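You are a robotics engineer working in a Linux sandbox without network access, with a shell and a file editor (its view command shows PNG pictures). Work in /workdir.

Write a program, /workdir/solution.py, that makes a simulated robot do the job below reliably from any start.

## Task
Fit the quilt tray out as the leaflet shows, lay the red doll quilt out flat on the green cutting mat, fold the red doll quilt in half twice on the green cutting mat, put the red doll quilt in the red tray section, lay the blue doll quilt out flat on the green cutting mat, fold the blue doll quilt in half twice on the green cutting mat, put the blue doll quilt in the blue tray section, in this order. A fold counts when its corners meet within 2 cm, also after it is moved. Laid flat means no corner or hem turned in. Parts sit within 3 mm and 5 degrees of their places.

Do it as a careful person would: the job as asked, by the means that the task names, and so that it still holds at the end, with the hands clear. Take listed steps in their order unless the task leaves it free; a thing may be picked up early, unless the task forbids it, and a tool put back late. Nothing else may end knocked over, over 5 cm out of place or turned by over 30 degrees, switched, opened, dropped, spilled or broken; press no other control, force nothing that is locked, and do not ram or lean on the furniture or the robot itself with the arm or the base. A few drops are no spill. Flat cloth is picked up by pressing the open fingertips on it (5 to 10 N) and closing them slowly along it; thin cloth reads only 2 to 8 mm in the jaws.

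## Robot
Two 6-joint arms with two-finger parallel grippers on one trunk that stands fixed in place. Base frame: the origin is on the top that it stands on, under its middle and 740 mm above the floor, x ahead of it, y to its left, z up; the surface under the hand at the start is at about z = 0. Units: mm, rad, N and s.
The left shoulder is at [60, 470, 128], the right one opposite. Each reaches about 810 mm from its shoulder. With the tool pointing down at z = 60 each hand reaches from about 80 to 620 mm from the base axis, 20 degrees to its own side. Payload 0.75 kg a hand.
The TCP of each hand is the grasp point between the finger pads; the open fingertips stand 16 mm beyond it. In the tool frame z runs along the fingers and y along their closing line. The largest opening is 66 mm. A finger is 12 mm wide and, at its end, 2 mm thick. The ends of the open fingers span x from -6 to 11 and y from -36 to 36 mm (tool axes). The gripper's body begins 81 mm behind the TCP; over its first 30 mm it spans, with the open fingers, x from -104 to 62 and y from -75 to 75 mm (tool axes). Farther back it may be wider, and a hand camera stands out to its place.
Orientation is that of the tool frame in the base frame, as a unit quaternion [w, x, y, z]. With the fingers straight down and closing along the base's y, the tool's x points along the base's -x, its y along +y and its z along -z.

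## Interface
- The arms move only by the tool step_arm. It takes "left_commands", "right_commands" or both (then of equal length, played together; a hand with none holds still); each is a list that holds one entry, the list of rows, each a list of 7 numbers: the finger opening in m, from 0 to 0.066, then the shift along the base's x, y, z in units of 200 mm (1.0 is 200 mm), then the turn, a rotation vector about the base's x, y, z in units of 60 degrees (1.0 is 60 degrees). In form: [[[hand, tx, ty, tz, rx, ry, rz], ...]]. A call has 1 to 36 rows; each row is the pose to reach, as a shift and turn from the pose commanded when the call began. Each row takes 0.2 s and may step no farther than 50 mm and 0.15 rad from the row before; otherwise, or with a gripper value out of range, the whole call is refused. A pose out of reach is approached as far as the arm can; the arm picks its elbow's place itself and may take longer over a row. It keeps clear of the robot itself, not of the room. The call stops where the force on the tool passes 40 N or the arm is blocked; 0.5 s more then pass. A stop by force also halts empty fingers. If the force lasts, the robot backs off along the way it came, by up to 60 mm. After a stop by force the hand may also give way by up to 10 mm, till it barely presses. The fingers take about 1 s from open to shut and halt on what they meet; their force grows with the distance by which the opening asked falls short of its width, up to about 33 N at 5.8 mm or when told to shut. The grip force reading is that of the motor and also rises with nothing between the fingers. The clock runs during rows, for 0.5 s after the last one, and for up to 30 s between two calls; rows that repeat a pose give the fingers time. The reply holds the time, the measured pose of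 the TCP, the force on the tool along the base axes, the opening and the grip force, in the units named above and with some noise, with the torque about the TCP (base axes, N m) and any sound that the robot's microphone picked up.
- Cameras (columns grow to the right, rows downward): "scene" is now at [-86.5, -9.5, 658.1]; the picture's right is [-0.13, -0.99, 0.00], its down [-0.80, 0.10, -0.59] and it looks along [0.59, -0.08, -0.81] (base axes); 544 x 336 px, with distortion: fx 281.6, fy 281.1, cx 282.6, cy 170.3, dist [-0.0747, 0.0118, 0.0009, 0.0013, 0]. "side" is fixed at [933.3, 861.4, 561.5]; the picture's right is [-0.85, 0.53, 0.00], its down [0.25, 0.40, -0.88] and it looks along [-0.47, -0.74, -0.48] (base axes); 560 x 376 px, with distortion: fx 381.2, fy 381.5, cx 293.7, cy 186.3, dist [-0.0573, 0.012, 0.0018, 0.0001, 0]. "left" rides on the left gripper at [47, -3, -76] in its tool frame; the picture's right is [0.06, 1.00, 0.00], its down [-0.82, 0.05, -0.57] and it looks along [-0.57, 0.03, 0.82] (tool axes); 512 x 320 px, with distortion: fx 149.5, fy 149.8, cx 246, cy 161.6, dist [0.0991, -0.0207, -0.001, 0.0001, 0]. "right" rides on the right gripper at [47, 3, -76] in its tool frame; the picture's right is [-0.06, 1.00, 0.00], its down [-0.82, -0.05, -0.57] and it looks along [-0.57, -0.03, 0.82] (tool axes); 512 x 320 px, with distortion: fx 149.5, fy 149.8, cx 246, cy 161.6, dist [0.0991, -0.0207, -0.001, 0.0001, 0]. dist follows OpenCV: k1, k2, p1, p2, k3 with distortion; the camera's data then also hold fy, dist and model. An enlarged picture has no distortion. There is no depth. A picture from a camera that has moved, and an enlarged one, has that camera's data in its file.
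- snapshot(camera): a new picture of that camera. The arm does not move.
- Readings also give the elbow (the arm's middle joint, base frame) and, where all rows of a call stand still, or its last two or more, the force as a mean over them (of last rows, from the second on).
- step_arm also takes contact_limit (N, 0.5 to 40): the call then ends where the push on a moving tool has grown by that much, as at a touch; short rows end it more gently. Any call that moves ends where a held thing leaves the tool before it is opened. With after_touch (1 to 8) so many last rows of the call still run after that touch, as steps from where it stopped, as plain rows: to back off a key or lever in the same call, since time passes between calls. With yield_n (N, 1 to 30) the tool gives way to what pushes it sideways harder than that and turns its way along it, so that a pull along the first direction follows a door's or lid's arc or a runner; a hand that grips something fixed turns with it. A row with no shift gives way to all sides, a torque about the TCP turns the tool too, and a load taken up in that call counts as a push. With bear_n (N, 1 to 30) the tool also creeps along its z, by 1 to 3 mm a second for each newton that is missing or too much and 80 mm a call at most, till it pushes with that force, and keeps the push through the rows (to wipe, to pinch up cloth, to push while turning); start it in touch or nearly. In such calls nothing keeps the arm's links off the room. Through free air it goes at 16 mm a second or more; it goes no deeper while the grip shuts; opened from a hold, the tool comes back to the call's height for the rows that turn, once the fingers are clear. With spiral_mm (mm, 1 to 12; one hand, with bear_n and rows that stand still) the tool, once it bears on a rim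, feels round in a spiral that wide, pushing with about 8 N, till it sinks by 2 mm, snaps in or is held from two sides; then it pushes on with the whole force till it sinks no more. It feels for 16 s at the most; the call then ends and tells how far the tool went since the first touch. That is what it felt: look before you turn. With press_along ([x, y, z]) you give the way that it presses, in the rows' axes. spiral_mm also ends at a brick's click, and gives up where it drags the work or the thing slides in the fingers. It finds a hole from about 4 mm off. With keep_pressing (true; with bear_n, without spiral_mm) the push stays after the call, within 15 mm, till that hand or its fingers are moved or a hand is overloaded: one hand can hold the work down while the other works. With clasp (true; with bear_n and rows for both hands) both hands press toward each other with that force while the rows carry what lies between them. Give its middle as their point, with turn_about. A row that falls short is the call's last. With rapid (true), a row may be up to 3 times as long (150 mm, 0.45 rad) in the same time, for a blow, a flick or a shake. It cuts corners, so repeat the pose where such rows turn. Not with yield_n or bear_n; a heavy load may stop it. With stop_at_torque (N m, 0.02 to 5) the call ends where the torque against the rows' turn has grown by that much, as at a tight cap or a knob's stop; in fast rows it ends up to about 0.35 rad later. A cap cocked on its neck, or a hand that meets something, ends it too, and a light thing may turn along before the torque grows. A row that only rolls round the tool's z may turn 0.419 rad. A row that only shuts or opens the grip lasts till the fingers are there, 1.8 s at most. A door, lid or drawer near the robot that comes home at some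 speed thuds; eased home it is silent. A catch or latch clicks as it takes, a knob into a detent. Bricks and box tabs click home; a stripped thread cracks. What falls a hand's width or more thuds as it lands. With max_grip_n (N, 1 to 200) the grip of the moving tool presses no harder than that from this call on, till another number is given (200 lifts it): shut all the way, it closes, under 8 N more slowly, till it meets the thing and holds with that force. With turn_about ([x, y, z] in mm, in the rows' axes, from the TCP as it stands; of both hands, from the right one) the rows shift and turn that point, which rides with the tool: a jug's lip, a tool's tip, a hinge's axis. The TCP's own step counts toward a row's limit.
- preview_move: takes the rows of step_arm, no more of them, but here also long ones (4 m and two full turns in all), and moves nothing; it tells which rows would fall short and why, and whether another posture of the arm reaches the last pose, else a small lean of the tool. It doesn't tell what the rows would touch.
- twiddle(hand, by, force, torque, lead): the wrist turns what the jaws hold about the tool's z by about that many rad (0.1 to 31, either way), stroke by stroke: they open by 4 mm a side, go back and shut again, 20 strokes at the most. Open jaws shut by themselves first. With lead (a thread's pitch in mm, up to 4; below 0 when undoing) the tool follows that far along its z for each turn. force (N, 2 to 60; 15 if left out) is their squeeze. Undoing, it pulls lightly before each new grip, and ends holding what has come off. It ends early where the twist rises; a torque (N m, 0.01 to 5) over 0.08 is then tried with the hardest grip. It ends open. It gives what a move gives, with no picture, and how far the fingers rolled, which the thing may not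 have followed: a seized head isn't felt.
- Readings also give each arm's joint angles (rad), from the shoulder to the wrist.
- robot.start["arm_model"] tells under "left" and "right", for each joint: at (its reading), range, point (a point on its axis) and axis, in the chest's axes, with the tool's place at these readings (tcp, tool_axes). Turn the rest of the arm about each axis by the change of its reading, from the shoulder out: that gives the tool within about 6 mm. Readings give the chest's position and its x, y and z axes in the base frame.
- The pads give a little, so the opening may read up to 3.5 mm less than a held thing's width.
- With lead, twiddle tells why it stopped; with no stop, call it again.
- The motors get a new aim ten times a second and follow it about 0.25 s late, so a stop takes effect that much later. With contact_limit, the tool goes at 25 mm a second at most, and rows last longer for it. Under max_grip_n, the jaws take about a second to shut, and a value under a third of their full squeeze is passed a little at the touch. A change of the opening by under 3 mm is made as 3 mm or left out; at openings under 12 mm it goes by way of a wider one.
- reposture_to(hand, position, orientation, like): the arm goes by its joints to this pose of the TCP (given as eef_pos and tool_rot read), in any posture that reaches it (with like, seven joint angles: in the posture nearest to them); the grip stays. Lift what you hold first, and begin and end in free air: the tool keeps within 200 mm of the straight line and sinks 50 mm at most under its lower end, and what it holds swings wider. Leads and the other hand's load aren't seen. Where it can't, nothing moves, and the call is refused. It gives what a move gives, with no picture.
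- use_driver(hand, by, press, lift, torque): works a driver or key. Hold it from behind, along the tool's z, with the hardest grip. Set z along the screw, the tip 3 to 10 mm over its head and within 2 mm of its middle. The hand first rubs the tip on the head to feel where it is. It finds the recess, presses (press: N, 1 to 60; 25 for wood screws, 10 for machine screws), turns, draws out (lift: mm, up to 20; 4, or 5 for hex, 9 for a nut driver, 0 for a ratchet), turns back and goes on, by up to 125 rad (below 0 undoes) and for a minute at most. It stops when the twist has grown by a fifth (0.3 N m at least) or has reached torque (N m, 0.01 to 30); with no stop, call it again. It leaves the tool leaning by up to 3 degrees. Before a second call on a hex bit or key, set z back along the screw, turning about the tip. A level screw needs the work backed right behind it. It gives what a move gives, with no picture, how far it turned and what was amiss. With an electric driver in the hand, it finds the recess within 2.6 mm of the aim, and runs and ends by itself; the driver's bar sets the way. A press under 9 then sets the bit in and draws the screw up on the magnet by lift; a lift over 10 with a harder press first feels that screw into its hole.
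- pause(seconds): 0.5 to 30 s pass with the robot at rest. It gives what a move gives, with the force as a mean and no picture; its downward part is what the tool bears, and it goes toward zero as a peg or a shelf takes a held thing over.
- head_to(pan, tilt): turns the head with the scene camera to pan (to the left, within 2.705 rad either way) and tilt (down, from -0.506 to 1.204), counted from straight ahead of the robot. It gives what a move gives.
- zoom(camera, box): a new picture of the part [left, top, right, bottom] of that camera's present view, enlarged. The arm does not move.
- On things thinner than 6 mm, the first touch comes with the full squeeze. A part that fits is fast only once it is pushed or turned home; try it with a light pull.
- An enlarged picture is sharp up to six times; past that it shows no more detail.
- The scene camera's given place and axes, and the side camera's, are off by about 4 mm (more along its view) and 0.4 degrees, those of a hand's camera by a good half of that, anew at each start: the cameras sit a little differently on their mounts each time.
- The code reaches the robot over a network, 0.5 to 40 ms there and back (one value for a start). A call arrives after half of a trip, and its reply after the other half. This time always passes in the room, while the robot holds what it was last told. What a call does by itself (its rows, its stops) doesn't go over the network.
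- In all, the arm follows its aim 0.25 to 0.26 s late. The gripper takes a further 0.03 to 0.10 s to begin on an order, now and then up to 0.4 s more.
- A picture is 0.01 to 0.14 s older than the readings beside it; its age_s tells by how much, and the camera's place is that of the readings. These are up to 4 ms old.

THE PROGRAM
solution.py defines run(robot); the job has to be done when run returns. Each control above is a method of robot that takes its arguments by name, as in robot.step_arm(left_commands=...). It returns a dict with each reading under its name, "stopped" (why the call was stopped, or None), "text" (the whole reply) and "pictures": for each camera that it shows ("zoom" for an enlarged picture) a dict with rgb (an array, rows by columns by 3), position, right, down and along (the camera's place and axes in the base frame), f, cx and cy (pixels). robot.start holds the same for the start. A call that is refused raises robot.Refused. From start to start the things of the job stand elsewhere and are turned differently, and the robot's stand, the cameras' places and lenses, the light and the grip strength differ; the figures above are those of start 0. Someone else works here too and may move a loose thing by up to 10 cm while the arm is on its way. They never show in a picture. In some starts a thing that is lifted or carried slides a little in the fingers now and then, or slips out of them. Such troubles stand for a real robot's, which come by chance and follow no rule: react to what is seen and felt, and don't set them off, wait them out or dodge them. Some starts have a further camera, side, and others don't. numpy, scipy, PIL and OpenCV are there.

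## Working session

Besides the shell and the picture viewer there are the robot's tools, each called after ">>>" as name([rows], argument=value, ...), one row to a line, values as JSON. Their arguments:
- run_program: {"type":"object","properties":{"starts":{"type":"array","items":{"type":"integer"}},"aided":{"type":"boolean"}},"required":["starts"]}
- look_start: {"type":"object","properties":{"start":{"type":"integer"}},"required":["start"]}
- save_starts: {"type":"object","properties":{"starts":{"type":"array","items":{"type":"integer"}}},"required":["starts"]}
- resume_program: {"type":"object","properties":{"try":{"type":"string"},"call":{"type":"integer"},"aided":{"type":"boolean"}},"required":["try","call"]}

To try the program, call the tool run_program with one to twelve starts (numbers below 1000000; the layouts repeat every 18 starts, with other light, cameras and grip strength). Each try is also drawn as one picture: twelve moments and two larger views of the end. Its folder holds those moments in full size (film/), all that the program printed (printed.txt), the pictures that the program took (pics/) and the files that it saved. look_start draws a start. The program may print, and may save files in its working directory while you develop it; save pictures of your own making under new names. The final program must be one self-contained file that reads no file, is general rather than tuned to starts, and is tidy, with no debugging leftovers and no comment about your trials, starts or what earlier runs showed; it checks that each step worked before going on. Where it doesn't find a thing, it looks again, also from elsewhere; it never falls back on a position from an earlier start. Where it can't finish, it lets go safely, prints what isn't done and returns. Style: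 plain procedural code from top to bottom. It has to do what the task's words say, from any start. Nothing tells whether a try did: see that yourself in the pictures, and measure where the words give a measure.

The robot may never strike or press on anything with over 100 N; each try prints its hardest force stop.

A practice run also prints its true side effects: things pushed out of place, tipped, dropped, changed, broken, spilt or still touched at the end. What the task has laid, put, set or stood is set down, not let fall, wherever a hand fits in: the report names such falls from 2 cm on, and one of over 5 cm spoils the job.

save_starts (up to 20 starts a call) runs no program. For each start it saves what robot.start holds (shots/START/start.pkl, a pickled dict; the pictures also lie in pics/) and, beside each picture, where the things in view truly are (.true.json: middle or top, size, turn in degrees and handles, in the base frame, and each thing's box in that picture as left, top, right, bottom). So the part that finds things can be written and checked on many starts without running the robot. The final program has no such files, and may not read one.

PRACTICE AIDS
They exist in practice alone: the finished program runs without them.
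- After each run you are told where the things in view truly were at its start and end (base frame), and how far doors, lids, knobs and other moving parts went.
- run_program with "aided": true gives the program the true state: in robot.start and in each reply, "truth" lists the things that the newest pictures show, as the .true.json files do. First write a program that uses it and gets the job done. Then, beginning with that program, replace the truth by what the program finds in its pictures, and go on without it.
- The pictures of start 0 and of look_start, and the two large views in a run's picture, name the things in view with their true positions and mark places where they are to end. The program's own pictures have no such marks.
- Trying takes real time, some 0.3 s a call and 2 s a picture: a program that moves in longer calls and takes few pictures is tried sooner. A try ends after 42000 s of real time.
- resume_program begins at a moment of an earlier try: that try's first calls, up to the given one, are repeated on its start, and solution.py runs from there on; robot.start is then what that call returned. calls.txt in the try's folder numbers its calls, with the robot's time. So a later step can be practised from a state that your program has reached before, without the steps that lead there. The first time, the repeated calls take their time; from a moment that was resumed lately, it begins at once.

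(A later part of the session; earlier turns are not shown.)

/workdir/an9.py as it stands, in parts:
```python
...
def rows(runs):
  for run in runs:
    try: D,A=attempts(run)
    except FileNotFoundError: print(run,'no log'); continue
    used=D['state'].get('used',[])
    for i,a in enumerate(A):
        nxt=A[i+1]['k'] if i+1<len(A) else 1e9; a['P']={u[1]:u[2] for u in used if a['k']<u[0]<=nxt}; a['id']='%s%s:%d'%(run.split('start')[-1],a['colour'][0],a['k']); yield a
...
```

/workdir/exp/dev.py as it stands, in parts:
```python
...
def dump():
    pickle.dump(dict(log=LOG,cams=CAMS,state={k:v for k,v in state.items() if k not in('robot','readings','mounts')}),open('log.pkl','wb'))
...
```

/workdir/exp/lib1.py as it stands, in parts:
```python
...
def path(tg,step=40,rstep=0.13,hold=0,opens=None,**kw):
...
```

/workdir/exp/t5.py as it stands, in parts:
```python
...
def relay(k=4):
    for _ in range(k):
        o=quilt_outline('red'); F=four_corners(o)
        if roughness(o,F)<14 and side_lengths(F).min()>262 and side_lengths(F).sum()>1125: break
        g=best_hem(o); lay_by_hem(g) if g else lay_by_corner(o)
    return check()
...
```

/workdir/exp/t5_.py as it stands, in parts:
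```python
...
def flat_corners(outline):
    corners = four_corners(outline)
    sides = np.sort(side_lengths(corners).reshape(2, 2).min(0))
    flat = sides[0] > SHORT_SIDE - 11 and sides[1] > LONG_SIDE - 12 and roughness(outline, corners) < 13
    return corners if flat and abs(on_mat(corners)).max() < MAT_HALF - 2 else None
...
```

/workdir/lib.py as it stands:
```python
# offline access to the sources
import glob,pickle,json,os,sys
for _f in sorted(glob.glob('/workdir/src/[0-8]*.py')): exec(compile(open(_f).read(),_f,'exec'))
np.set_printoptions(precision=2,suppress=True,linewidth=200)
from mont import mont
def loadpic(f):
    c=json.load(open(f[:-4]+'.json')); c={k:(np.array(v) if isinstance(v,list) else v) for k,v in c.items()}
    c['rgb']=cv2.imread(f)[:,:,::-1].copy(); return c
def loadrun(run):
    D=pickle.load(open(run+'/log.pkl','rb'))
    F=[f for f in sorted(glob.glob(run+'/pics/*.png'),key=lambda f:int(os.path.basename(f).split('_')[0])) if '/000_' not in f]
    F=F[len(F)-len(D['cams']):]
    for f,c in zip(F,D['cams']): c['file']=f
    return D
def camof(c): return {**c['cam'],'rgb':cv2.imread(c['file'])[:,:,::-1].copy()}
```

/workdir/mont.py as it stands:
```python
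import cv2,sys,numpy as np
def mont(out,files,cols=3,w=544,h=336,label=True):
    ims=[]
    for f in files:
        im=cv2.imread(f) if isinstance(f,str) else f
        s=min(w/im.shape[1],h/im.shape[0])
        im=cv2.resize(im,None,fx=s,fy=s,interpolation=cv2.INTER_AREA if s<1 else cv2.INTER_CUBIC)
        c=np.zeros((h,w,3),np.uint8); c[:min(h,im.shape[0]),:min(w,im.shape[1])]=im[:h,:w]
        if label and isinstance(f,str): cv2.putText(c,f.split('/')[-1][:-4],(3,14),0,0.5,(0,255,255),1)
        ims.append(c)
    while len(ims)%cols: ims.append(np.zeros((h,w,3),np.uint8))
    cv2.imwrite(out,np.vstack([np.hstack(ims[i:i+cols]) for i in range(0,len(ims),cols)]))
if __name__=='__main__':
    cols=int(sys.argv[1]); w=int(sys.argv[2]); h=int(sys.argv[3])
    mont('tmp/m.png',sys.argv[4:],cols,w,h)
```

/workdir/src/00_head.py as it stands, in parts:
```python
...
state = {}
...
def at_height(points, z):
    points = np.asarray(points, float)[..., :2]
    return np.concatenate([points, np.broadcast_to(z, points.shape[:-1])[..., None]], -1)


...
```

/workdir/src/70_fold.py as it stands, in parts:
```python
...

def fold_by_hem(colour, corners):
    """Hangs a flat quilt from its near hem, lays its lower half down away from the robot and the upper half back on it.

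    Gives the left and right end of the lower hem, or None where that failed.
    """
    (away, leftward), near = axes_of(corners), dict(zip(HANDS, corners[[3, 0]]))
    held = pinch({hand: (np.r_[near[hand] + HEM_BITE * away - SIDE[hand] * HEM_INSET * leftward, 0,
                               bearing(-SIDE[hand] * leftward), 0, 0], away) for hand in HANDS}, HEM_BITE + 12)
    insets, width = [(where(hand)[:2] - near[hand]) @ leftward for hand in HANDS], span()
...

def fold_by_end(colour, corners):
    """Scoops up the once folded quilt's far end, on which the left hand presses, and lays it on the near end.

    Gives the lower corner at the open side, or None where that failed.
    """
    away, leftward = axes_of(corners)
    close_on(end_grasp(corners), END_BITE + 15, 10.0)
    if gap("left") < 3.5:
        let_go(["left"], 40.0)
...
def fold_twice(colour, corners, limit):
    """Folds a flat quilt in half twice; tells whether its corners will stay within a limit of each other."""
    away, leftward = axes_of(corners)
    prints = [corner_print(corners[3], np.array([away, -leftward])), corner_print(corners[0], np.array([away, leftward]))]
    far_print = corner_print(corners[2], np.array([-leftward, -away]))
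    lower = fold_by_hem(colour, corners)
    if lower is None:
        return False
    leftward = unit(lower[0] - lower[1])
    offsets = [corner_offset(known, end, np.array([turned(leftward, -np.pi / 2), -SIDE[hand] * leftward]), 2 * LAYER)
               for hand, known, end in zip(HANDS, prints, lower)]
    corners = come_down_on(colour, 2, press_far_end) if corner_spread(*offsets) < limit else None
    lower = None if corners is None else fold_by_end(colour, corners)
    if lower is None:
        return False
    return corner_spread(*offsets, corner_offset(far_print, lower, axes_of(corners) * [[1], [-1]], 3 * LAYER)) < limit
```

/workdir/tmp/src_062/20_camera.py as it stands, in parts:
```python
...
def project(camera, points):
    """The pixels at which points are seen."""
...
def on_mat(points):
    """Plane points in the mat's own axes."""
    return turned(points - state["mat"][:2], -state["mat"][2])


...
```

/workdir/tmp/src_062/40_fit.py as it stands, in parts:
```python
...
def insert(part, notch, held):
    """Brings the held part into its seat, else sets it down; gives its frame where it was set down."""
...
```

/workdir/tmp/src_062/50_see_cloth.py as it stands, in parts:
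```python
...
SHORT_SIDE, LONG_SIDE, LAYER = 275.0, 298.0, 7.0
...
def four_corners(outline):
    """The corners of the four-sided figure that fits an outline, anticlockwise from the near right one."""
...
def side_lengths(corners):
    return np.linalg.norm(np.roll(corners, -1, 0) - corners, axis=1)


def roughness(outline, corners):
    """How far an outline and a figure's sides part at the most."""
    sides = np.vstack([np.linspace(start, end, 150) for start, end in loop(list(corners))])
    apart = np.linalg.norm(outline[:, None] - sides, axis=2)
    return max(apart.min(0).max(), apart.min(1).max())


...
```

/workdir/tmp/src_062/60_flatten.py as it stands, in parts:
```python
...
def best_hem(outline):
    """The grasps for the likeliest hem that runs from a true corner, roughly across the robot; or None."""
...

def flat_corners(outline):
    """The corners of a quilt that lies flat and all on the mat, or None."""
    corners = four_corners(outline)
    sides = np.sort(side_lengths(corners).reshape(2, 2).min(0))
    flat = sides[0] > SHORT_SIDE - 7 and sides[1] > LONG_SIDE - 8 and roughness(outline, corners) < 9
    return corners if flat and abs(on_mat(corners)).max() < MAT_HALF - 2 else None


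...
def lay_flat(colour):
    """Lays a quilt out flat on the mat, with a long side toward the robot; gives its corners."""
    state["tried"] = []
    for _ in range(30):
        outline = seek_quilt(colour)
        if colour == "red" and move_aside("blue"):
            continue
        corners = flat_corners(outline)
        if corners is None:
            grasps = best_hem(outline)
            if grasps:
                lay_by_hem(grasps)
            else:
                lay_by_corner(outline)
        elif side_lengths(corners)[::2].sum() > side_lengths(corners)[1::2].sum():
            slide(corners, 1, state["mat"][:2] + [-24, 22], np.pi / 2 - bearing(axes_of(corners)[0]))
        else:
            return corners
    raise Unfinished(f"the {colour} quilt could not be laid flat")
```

View /workdir/tmp/m.png

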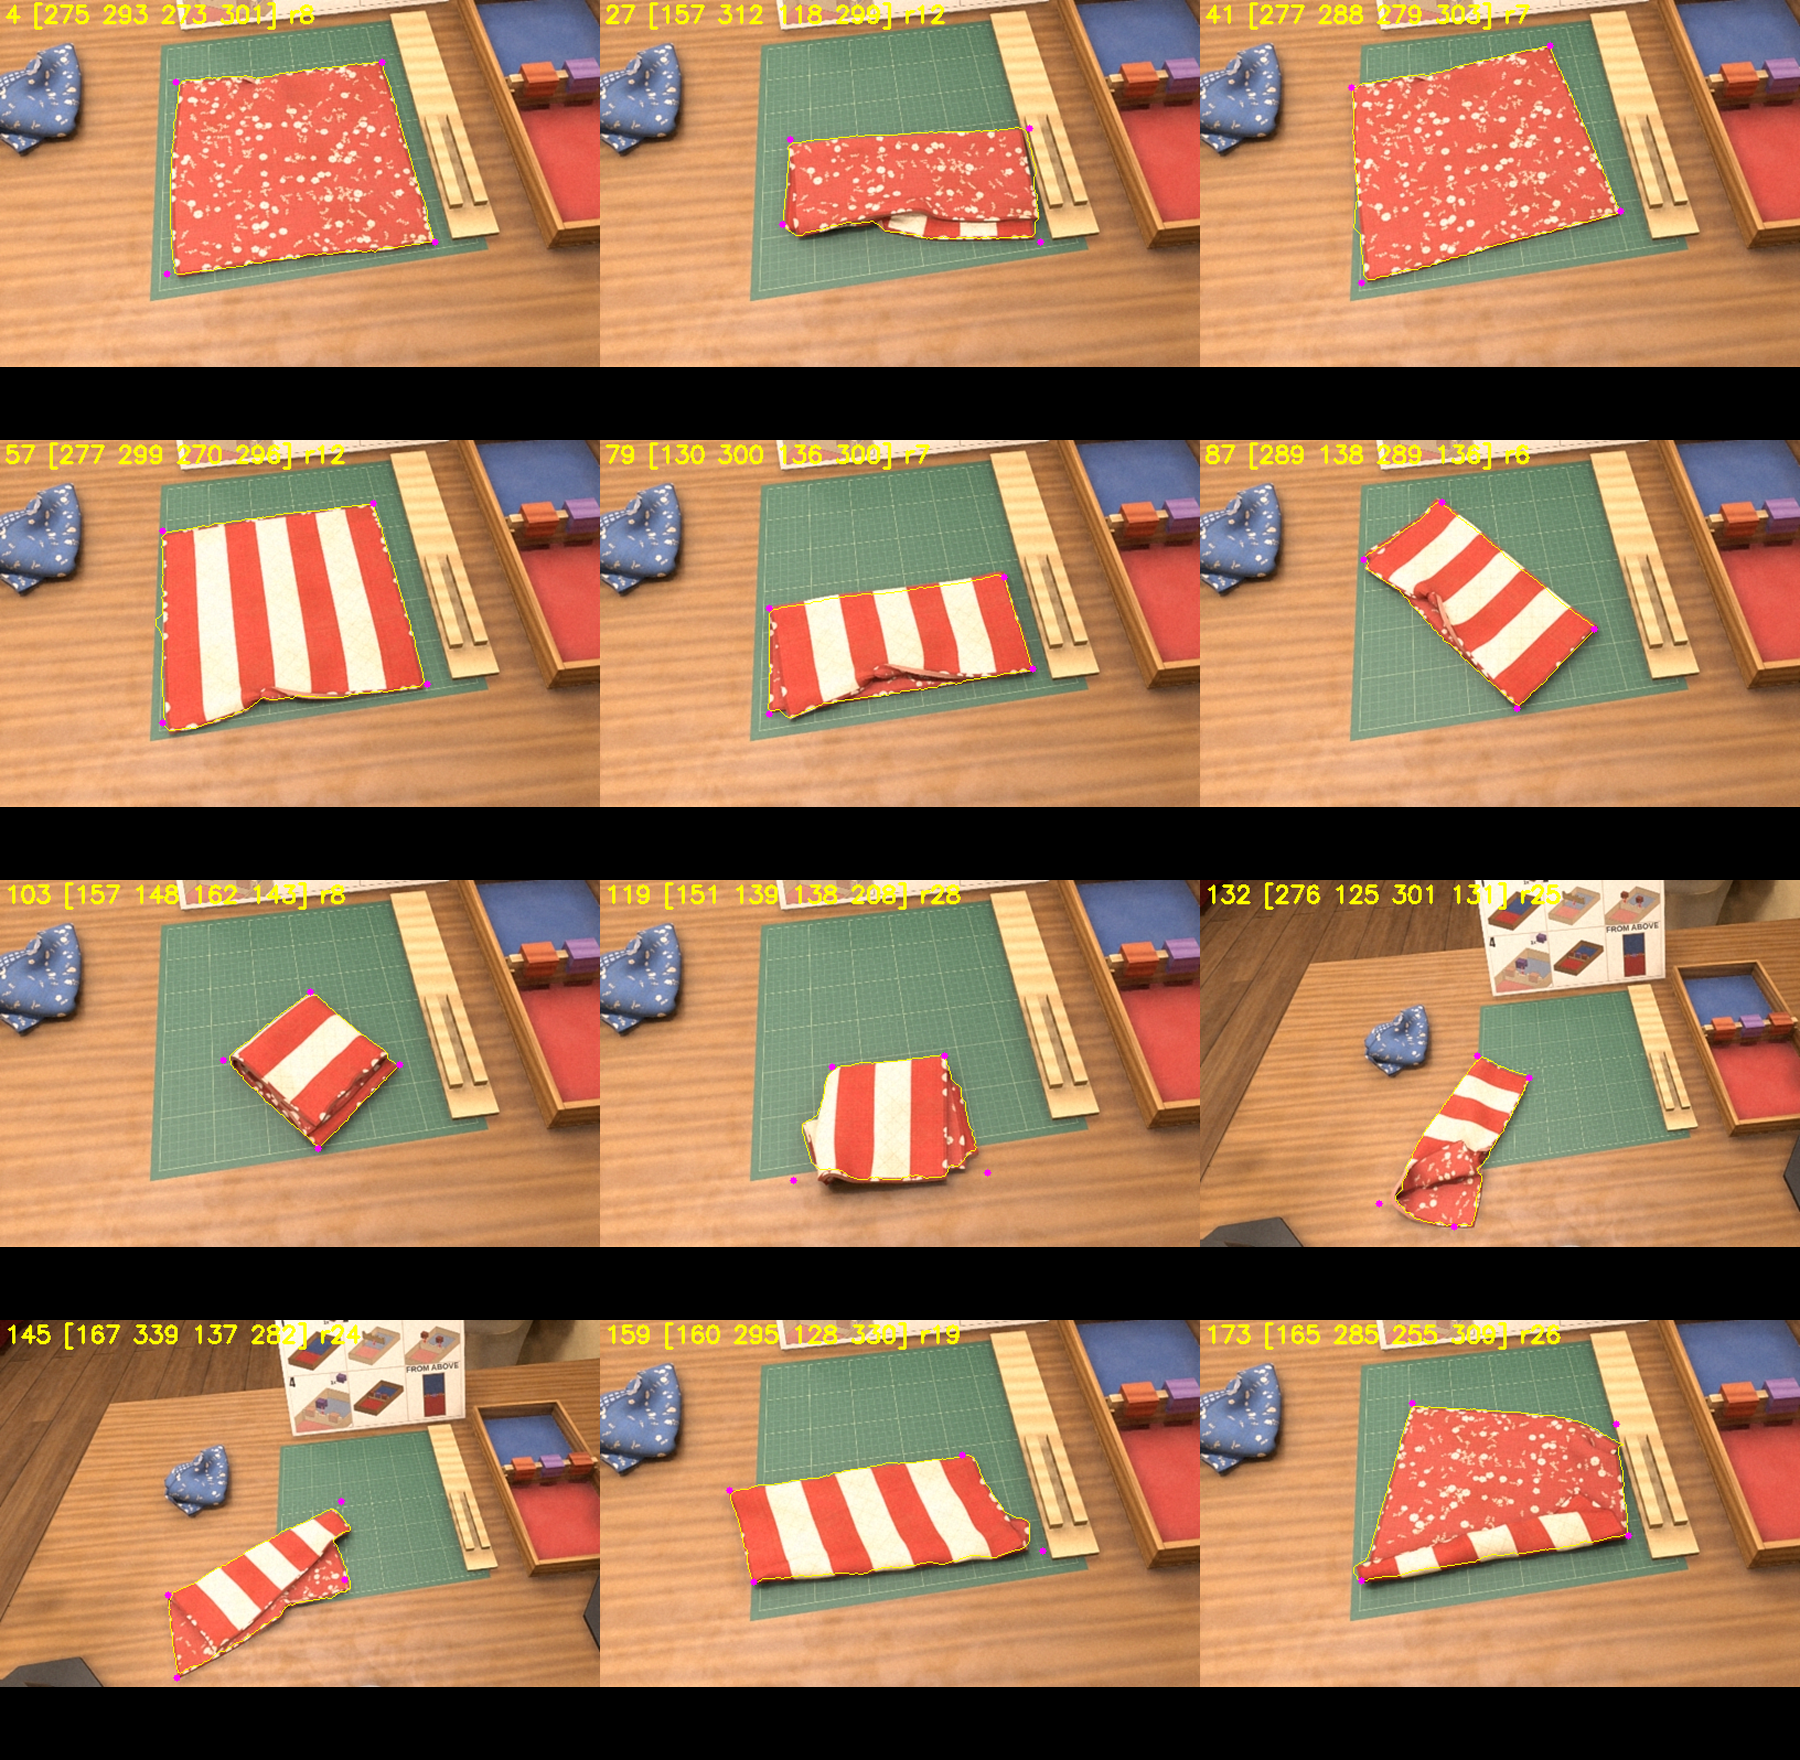

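```bash
cd /workdir && cat > tmp/an_lay.py <<'E'
import sys; sys.path.insert(0,'/workdir')
from lib import *
ims=[];rows=[]
for run in sorted(glob.glob('runs/06[23]_*')):
    if run.endswith('81'): continue
    D=loadrun(run); state['mat']=D['state']['mat']; prev=None
    for c in D['cams']:
        if c.get('outline') is not None:
            o=c['outline']; F=four_corners(o); s=side_lengths(F); r=roughness(o,F); area=cv2.contourArea(o.astype(np.float32))/(275*298)
            ok=flat_corners(o) is not None
            if c['tag'].endswith('lay_by_hem') and prev is not None and prev>0.8:
                off=abs(on_mat(F)).max()
                rows.append((run[-2:],c['n'],prev,area,ok,s,r,off))
                if not ok:
                    cam=camof(c); im=cam['rgb'][:,:,::-1].copy()
                    cv2.polylines(im,[project(cam,at_height(o,7.0)).round().astype(np.int32)],True,(0,255,255),1)
                    cv2.putText(im,'%s %s r%.0f m%.0f'%(run[-2:],s.round().astype(int),r,off),(4,24),0,0.8,(0,255,255),2); ims.append(im)
            prev=area
print(len(rows),sum(r[4] for r in rows),len(ims))
pickle.dump(ims,open('tmp/ims.pkl','wb'))
mont('tmp/m.png',ims[-42:],6,330,210)
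E
python3 tmp/an_lay.py
```

```text
92 69 23
```

View /workdir/tmp/m.png

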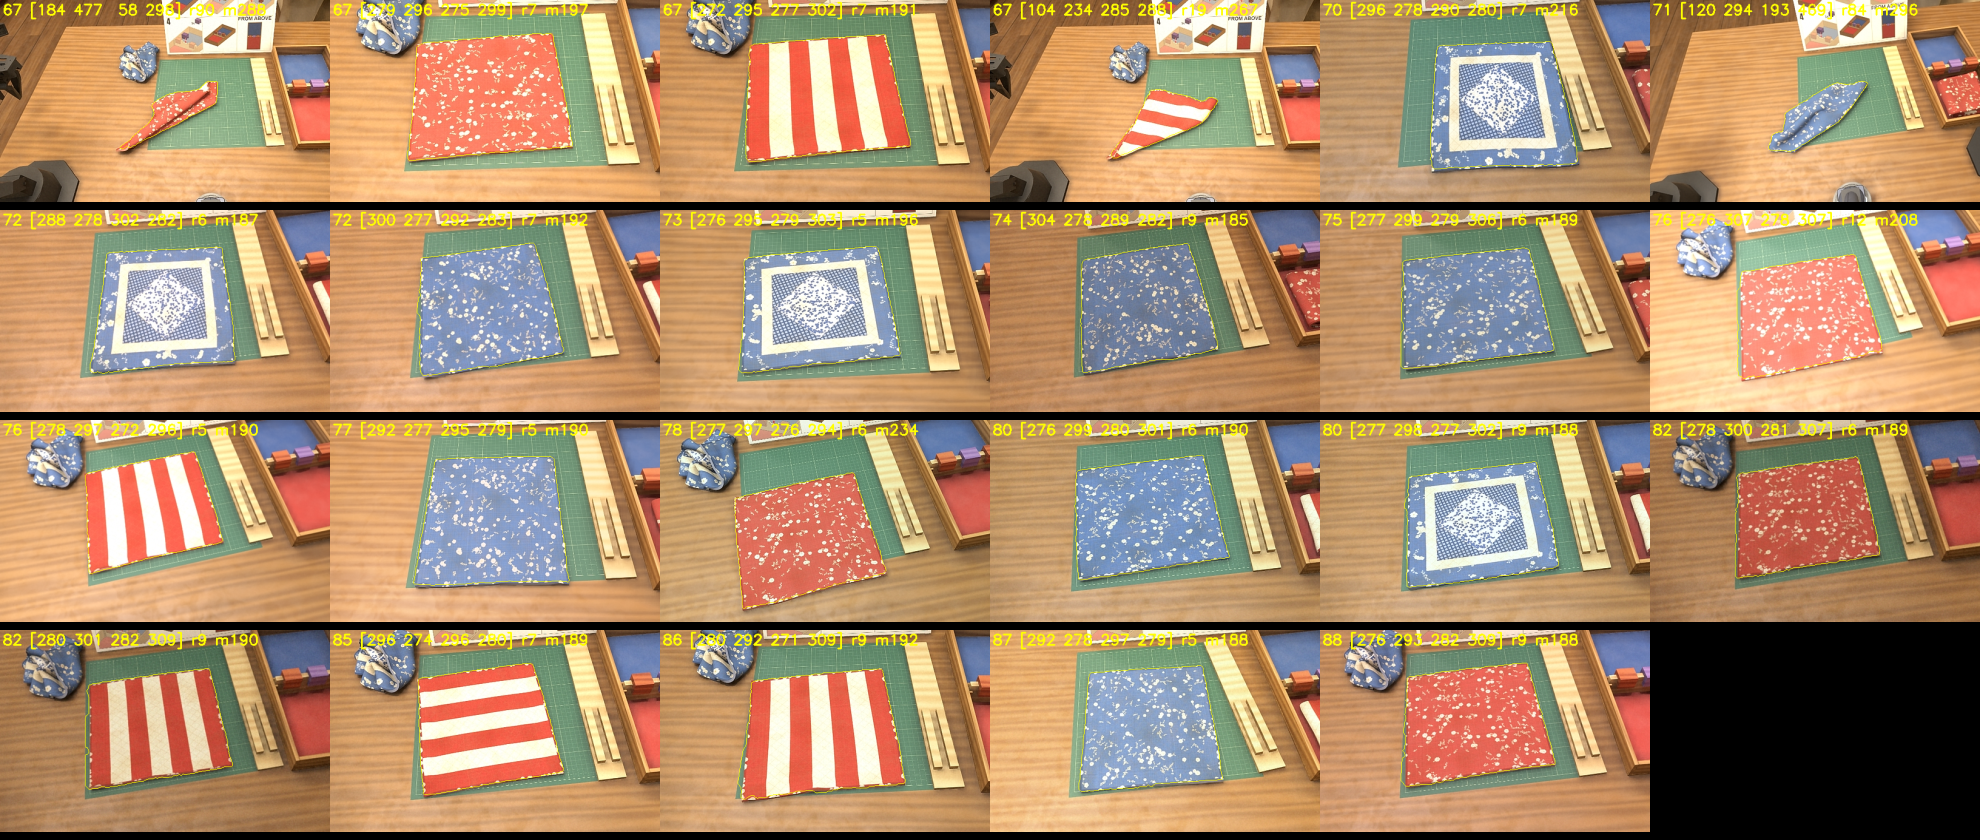

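```bash
cd /workdir && python3 - <<'E'
p='src/60_flatten.py'; s=open(p).read()
s=s.replace('''def flat_corners(outline):
    """The corners of a quilt that lies flat and all on the mat, or None."""
    corners = four_corners(outline)
    sides = np.sort(side_lengths(corners).reshape(2, 2).min(0))
    flat = sides[0] > SHORT_SIDE - 7 and sides[1] > LONG_SIDE - 8 and roughness(outline, corners) < 9
''','''def flat_corners(outline, leeway):
    """The corners of a quilt that lies flat and all on the mat, or None."""
    corners = four_corners(outline)
    short, long = np.sort(side_lengths(corners).reshape(2, 2).min(0)) + leeway
    flat = short > SHORT_SIDE - 7 and long > LONG_SIDE - 8 and roughness(outline, corners) < 9 + leeway
''')
s=s.replace('''    """Lays a quilt out flat on the mat, with a long side toward the robot; gives its corners."""
    state["tried"] = []
    for _ in range(30):''','''    """Lays a quilt out flat on the mat, with a long side toward the robot; gives its corners.

    A slight kink that outlasts many hangings is let pass, and a long spell of them is broken by a corner lift.
    """
    state["tried"] = []
    for tries in range(50):''')
s=s.replace('''        corners = flat_corners(outline)
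        if corners is None:
            grasps = best_hem(outline)
            if grasps:''','''        corners = flat_corners(outline, np.clip(tries - 8, 0, 4))
        if corners is None:
            grasps = best_hem(outline)
            if grasps and tries % 15 < 14:''')
open(p,'w').write(s)
E
cat > tmp/v_inf.py <<'E'
import sys; sys.path.insert(0,'/workdir')
from lib import *
ims=[]
for run in sorted(glob.glob(sys.argv[1])):
    D=loadrun(run); ev=D['state']['events']; last=''
    for i,e in enumerate(ev):
        if e['kind'] in('fold_by_hem','fold_by_end'): last=e['kind'][8:]
        if e['kind']=='match': q=e['q']
        if e['kind']=='f2in' or e['kind']=='f2shut': g=e['gap']['left']
        if e['kind']=='corner_offset' and (not np.isfinite(e['r']).all() or (last=='end' and np.linalg.norm(e['r'])>11)):
            im=cv2.imread(D['cams'][e['k']]['file']); cv2.putText(im,'%s %s q%.2f %s g%.1f'%(run[-2:],last,q,e['r'].round(),g if last=='end' else 0),(4,30),0,0.9,(0,255,255),2); ims.append(im)
mont('tmp/m.png',ims,5,390,270); print(len(ims))
E
python3 tmp/v_inf.py 'runs/063_*'
```

```text
14
```

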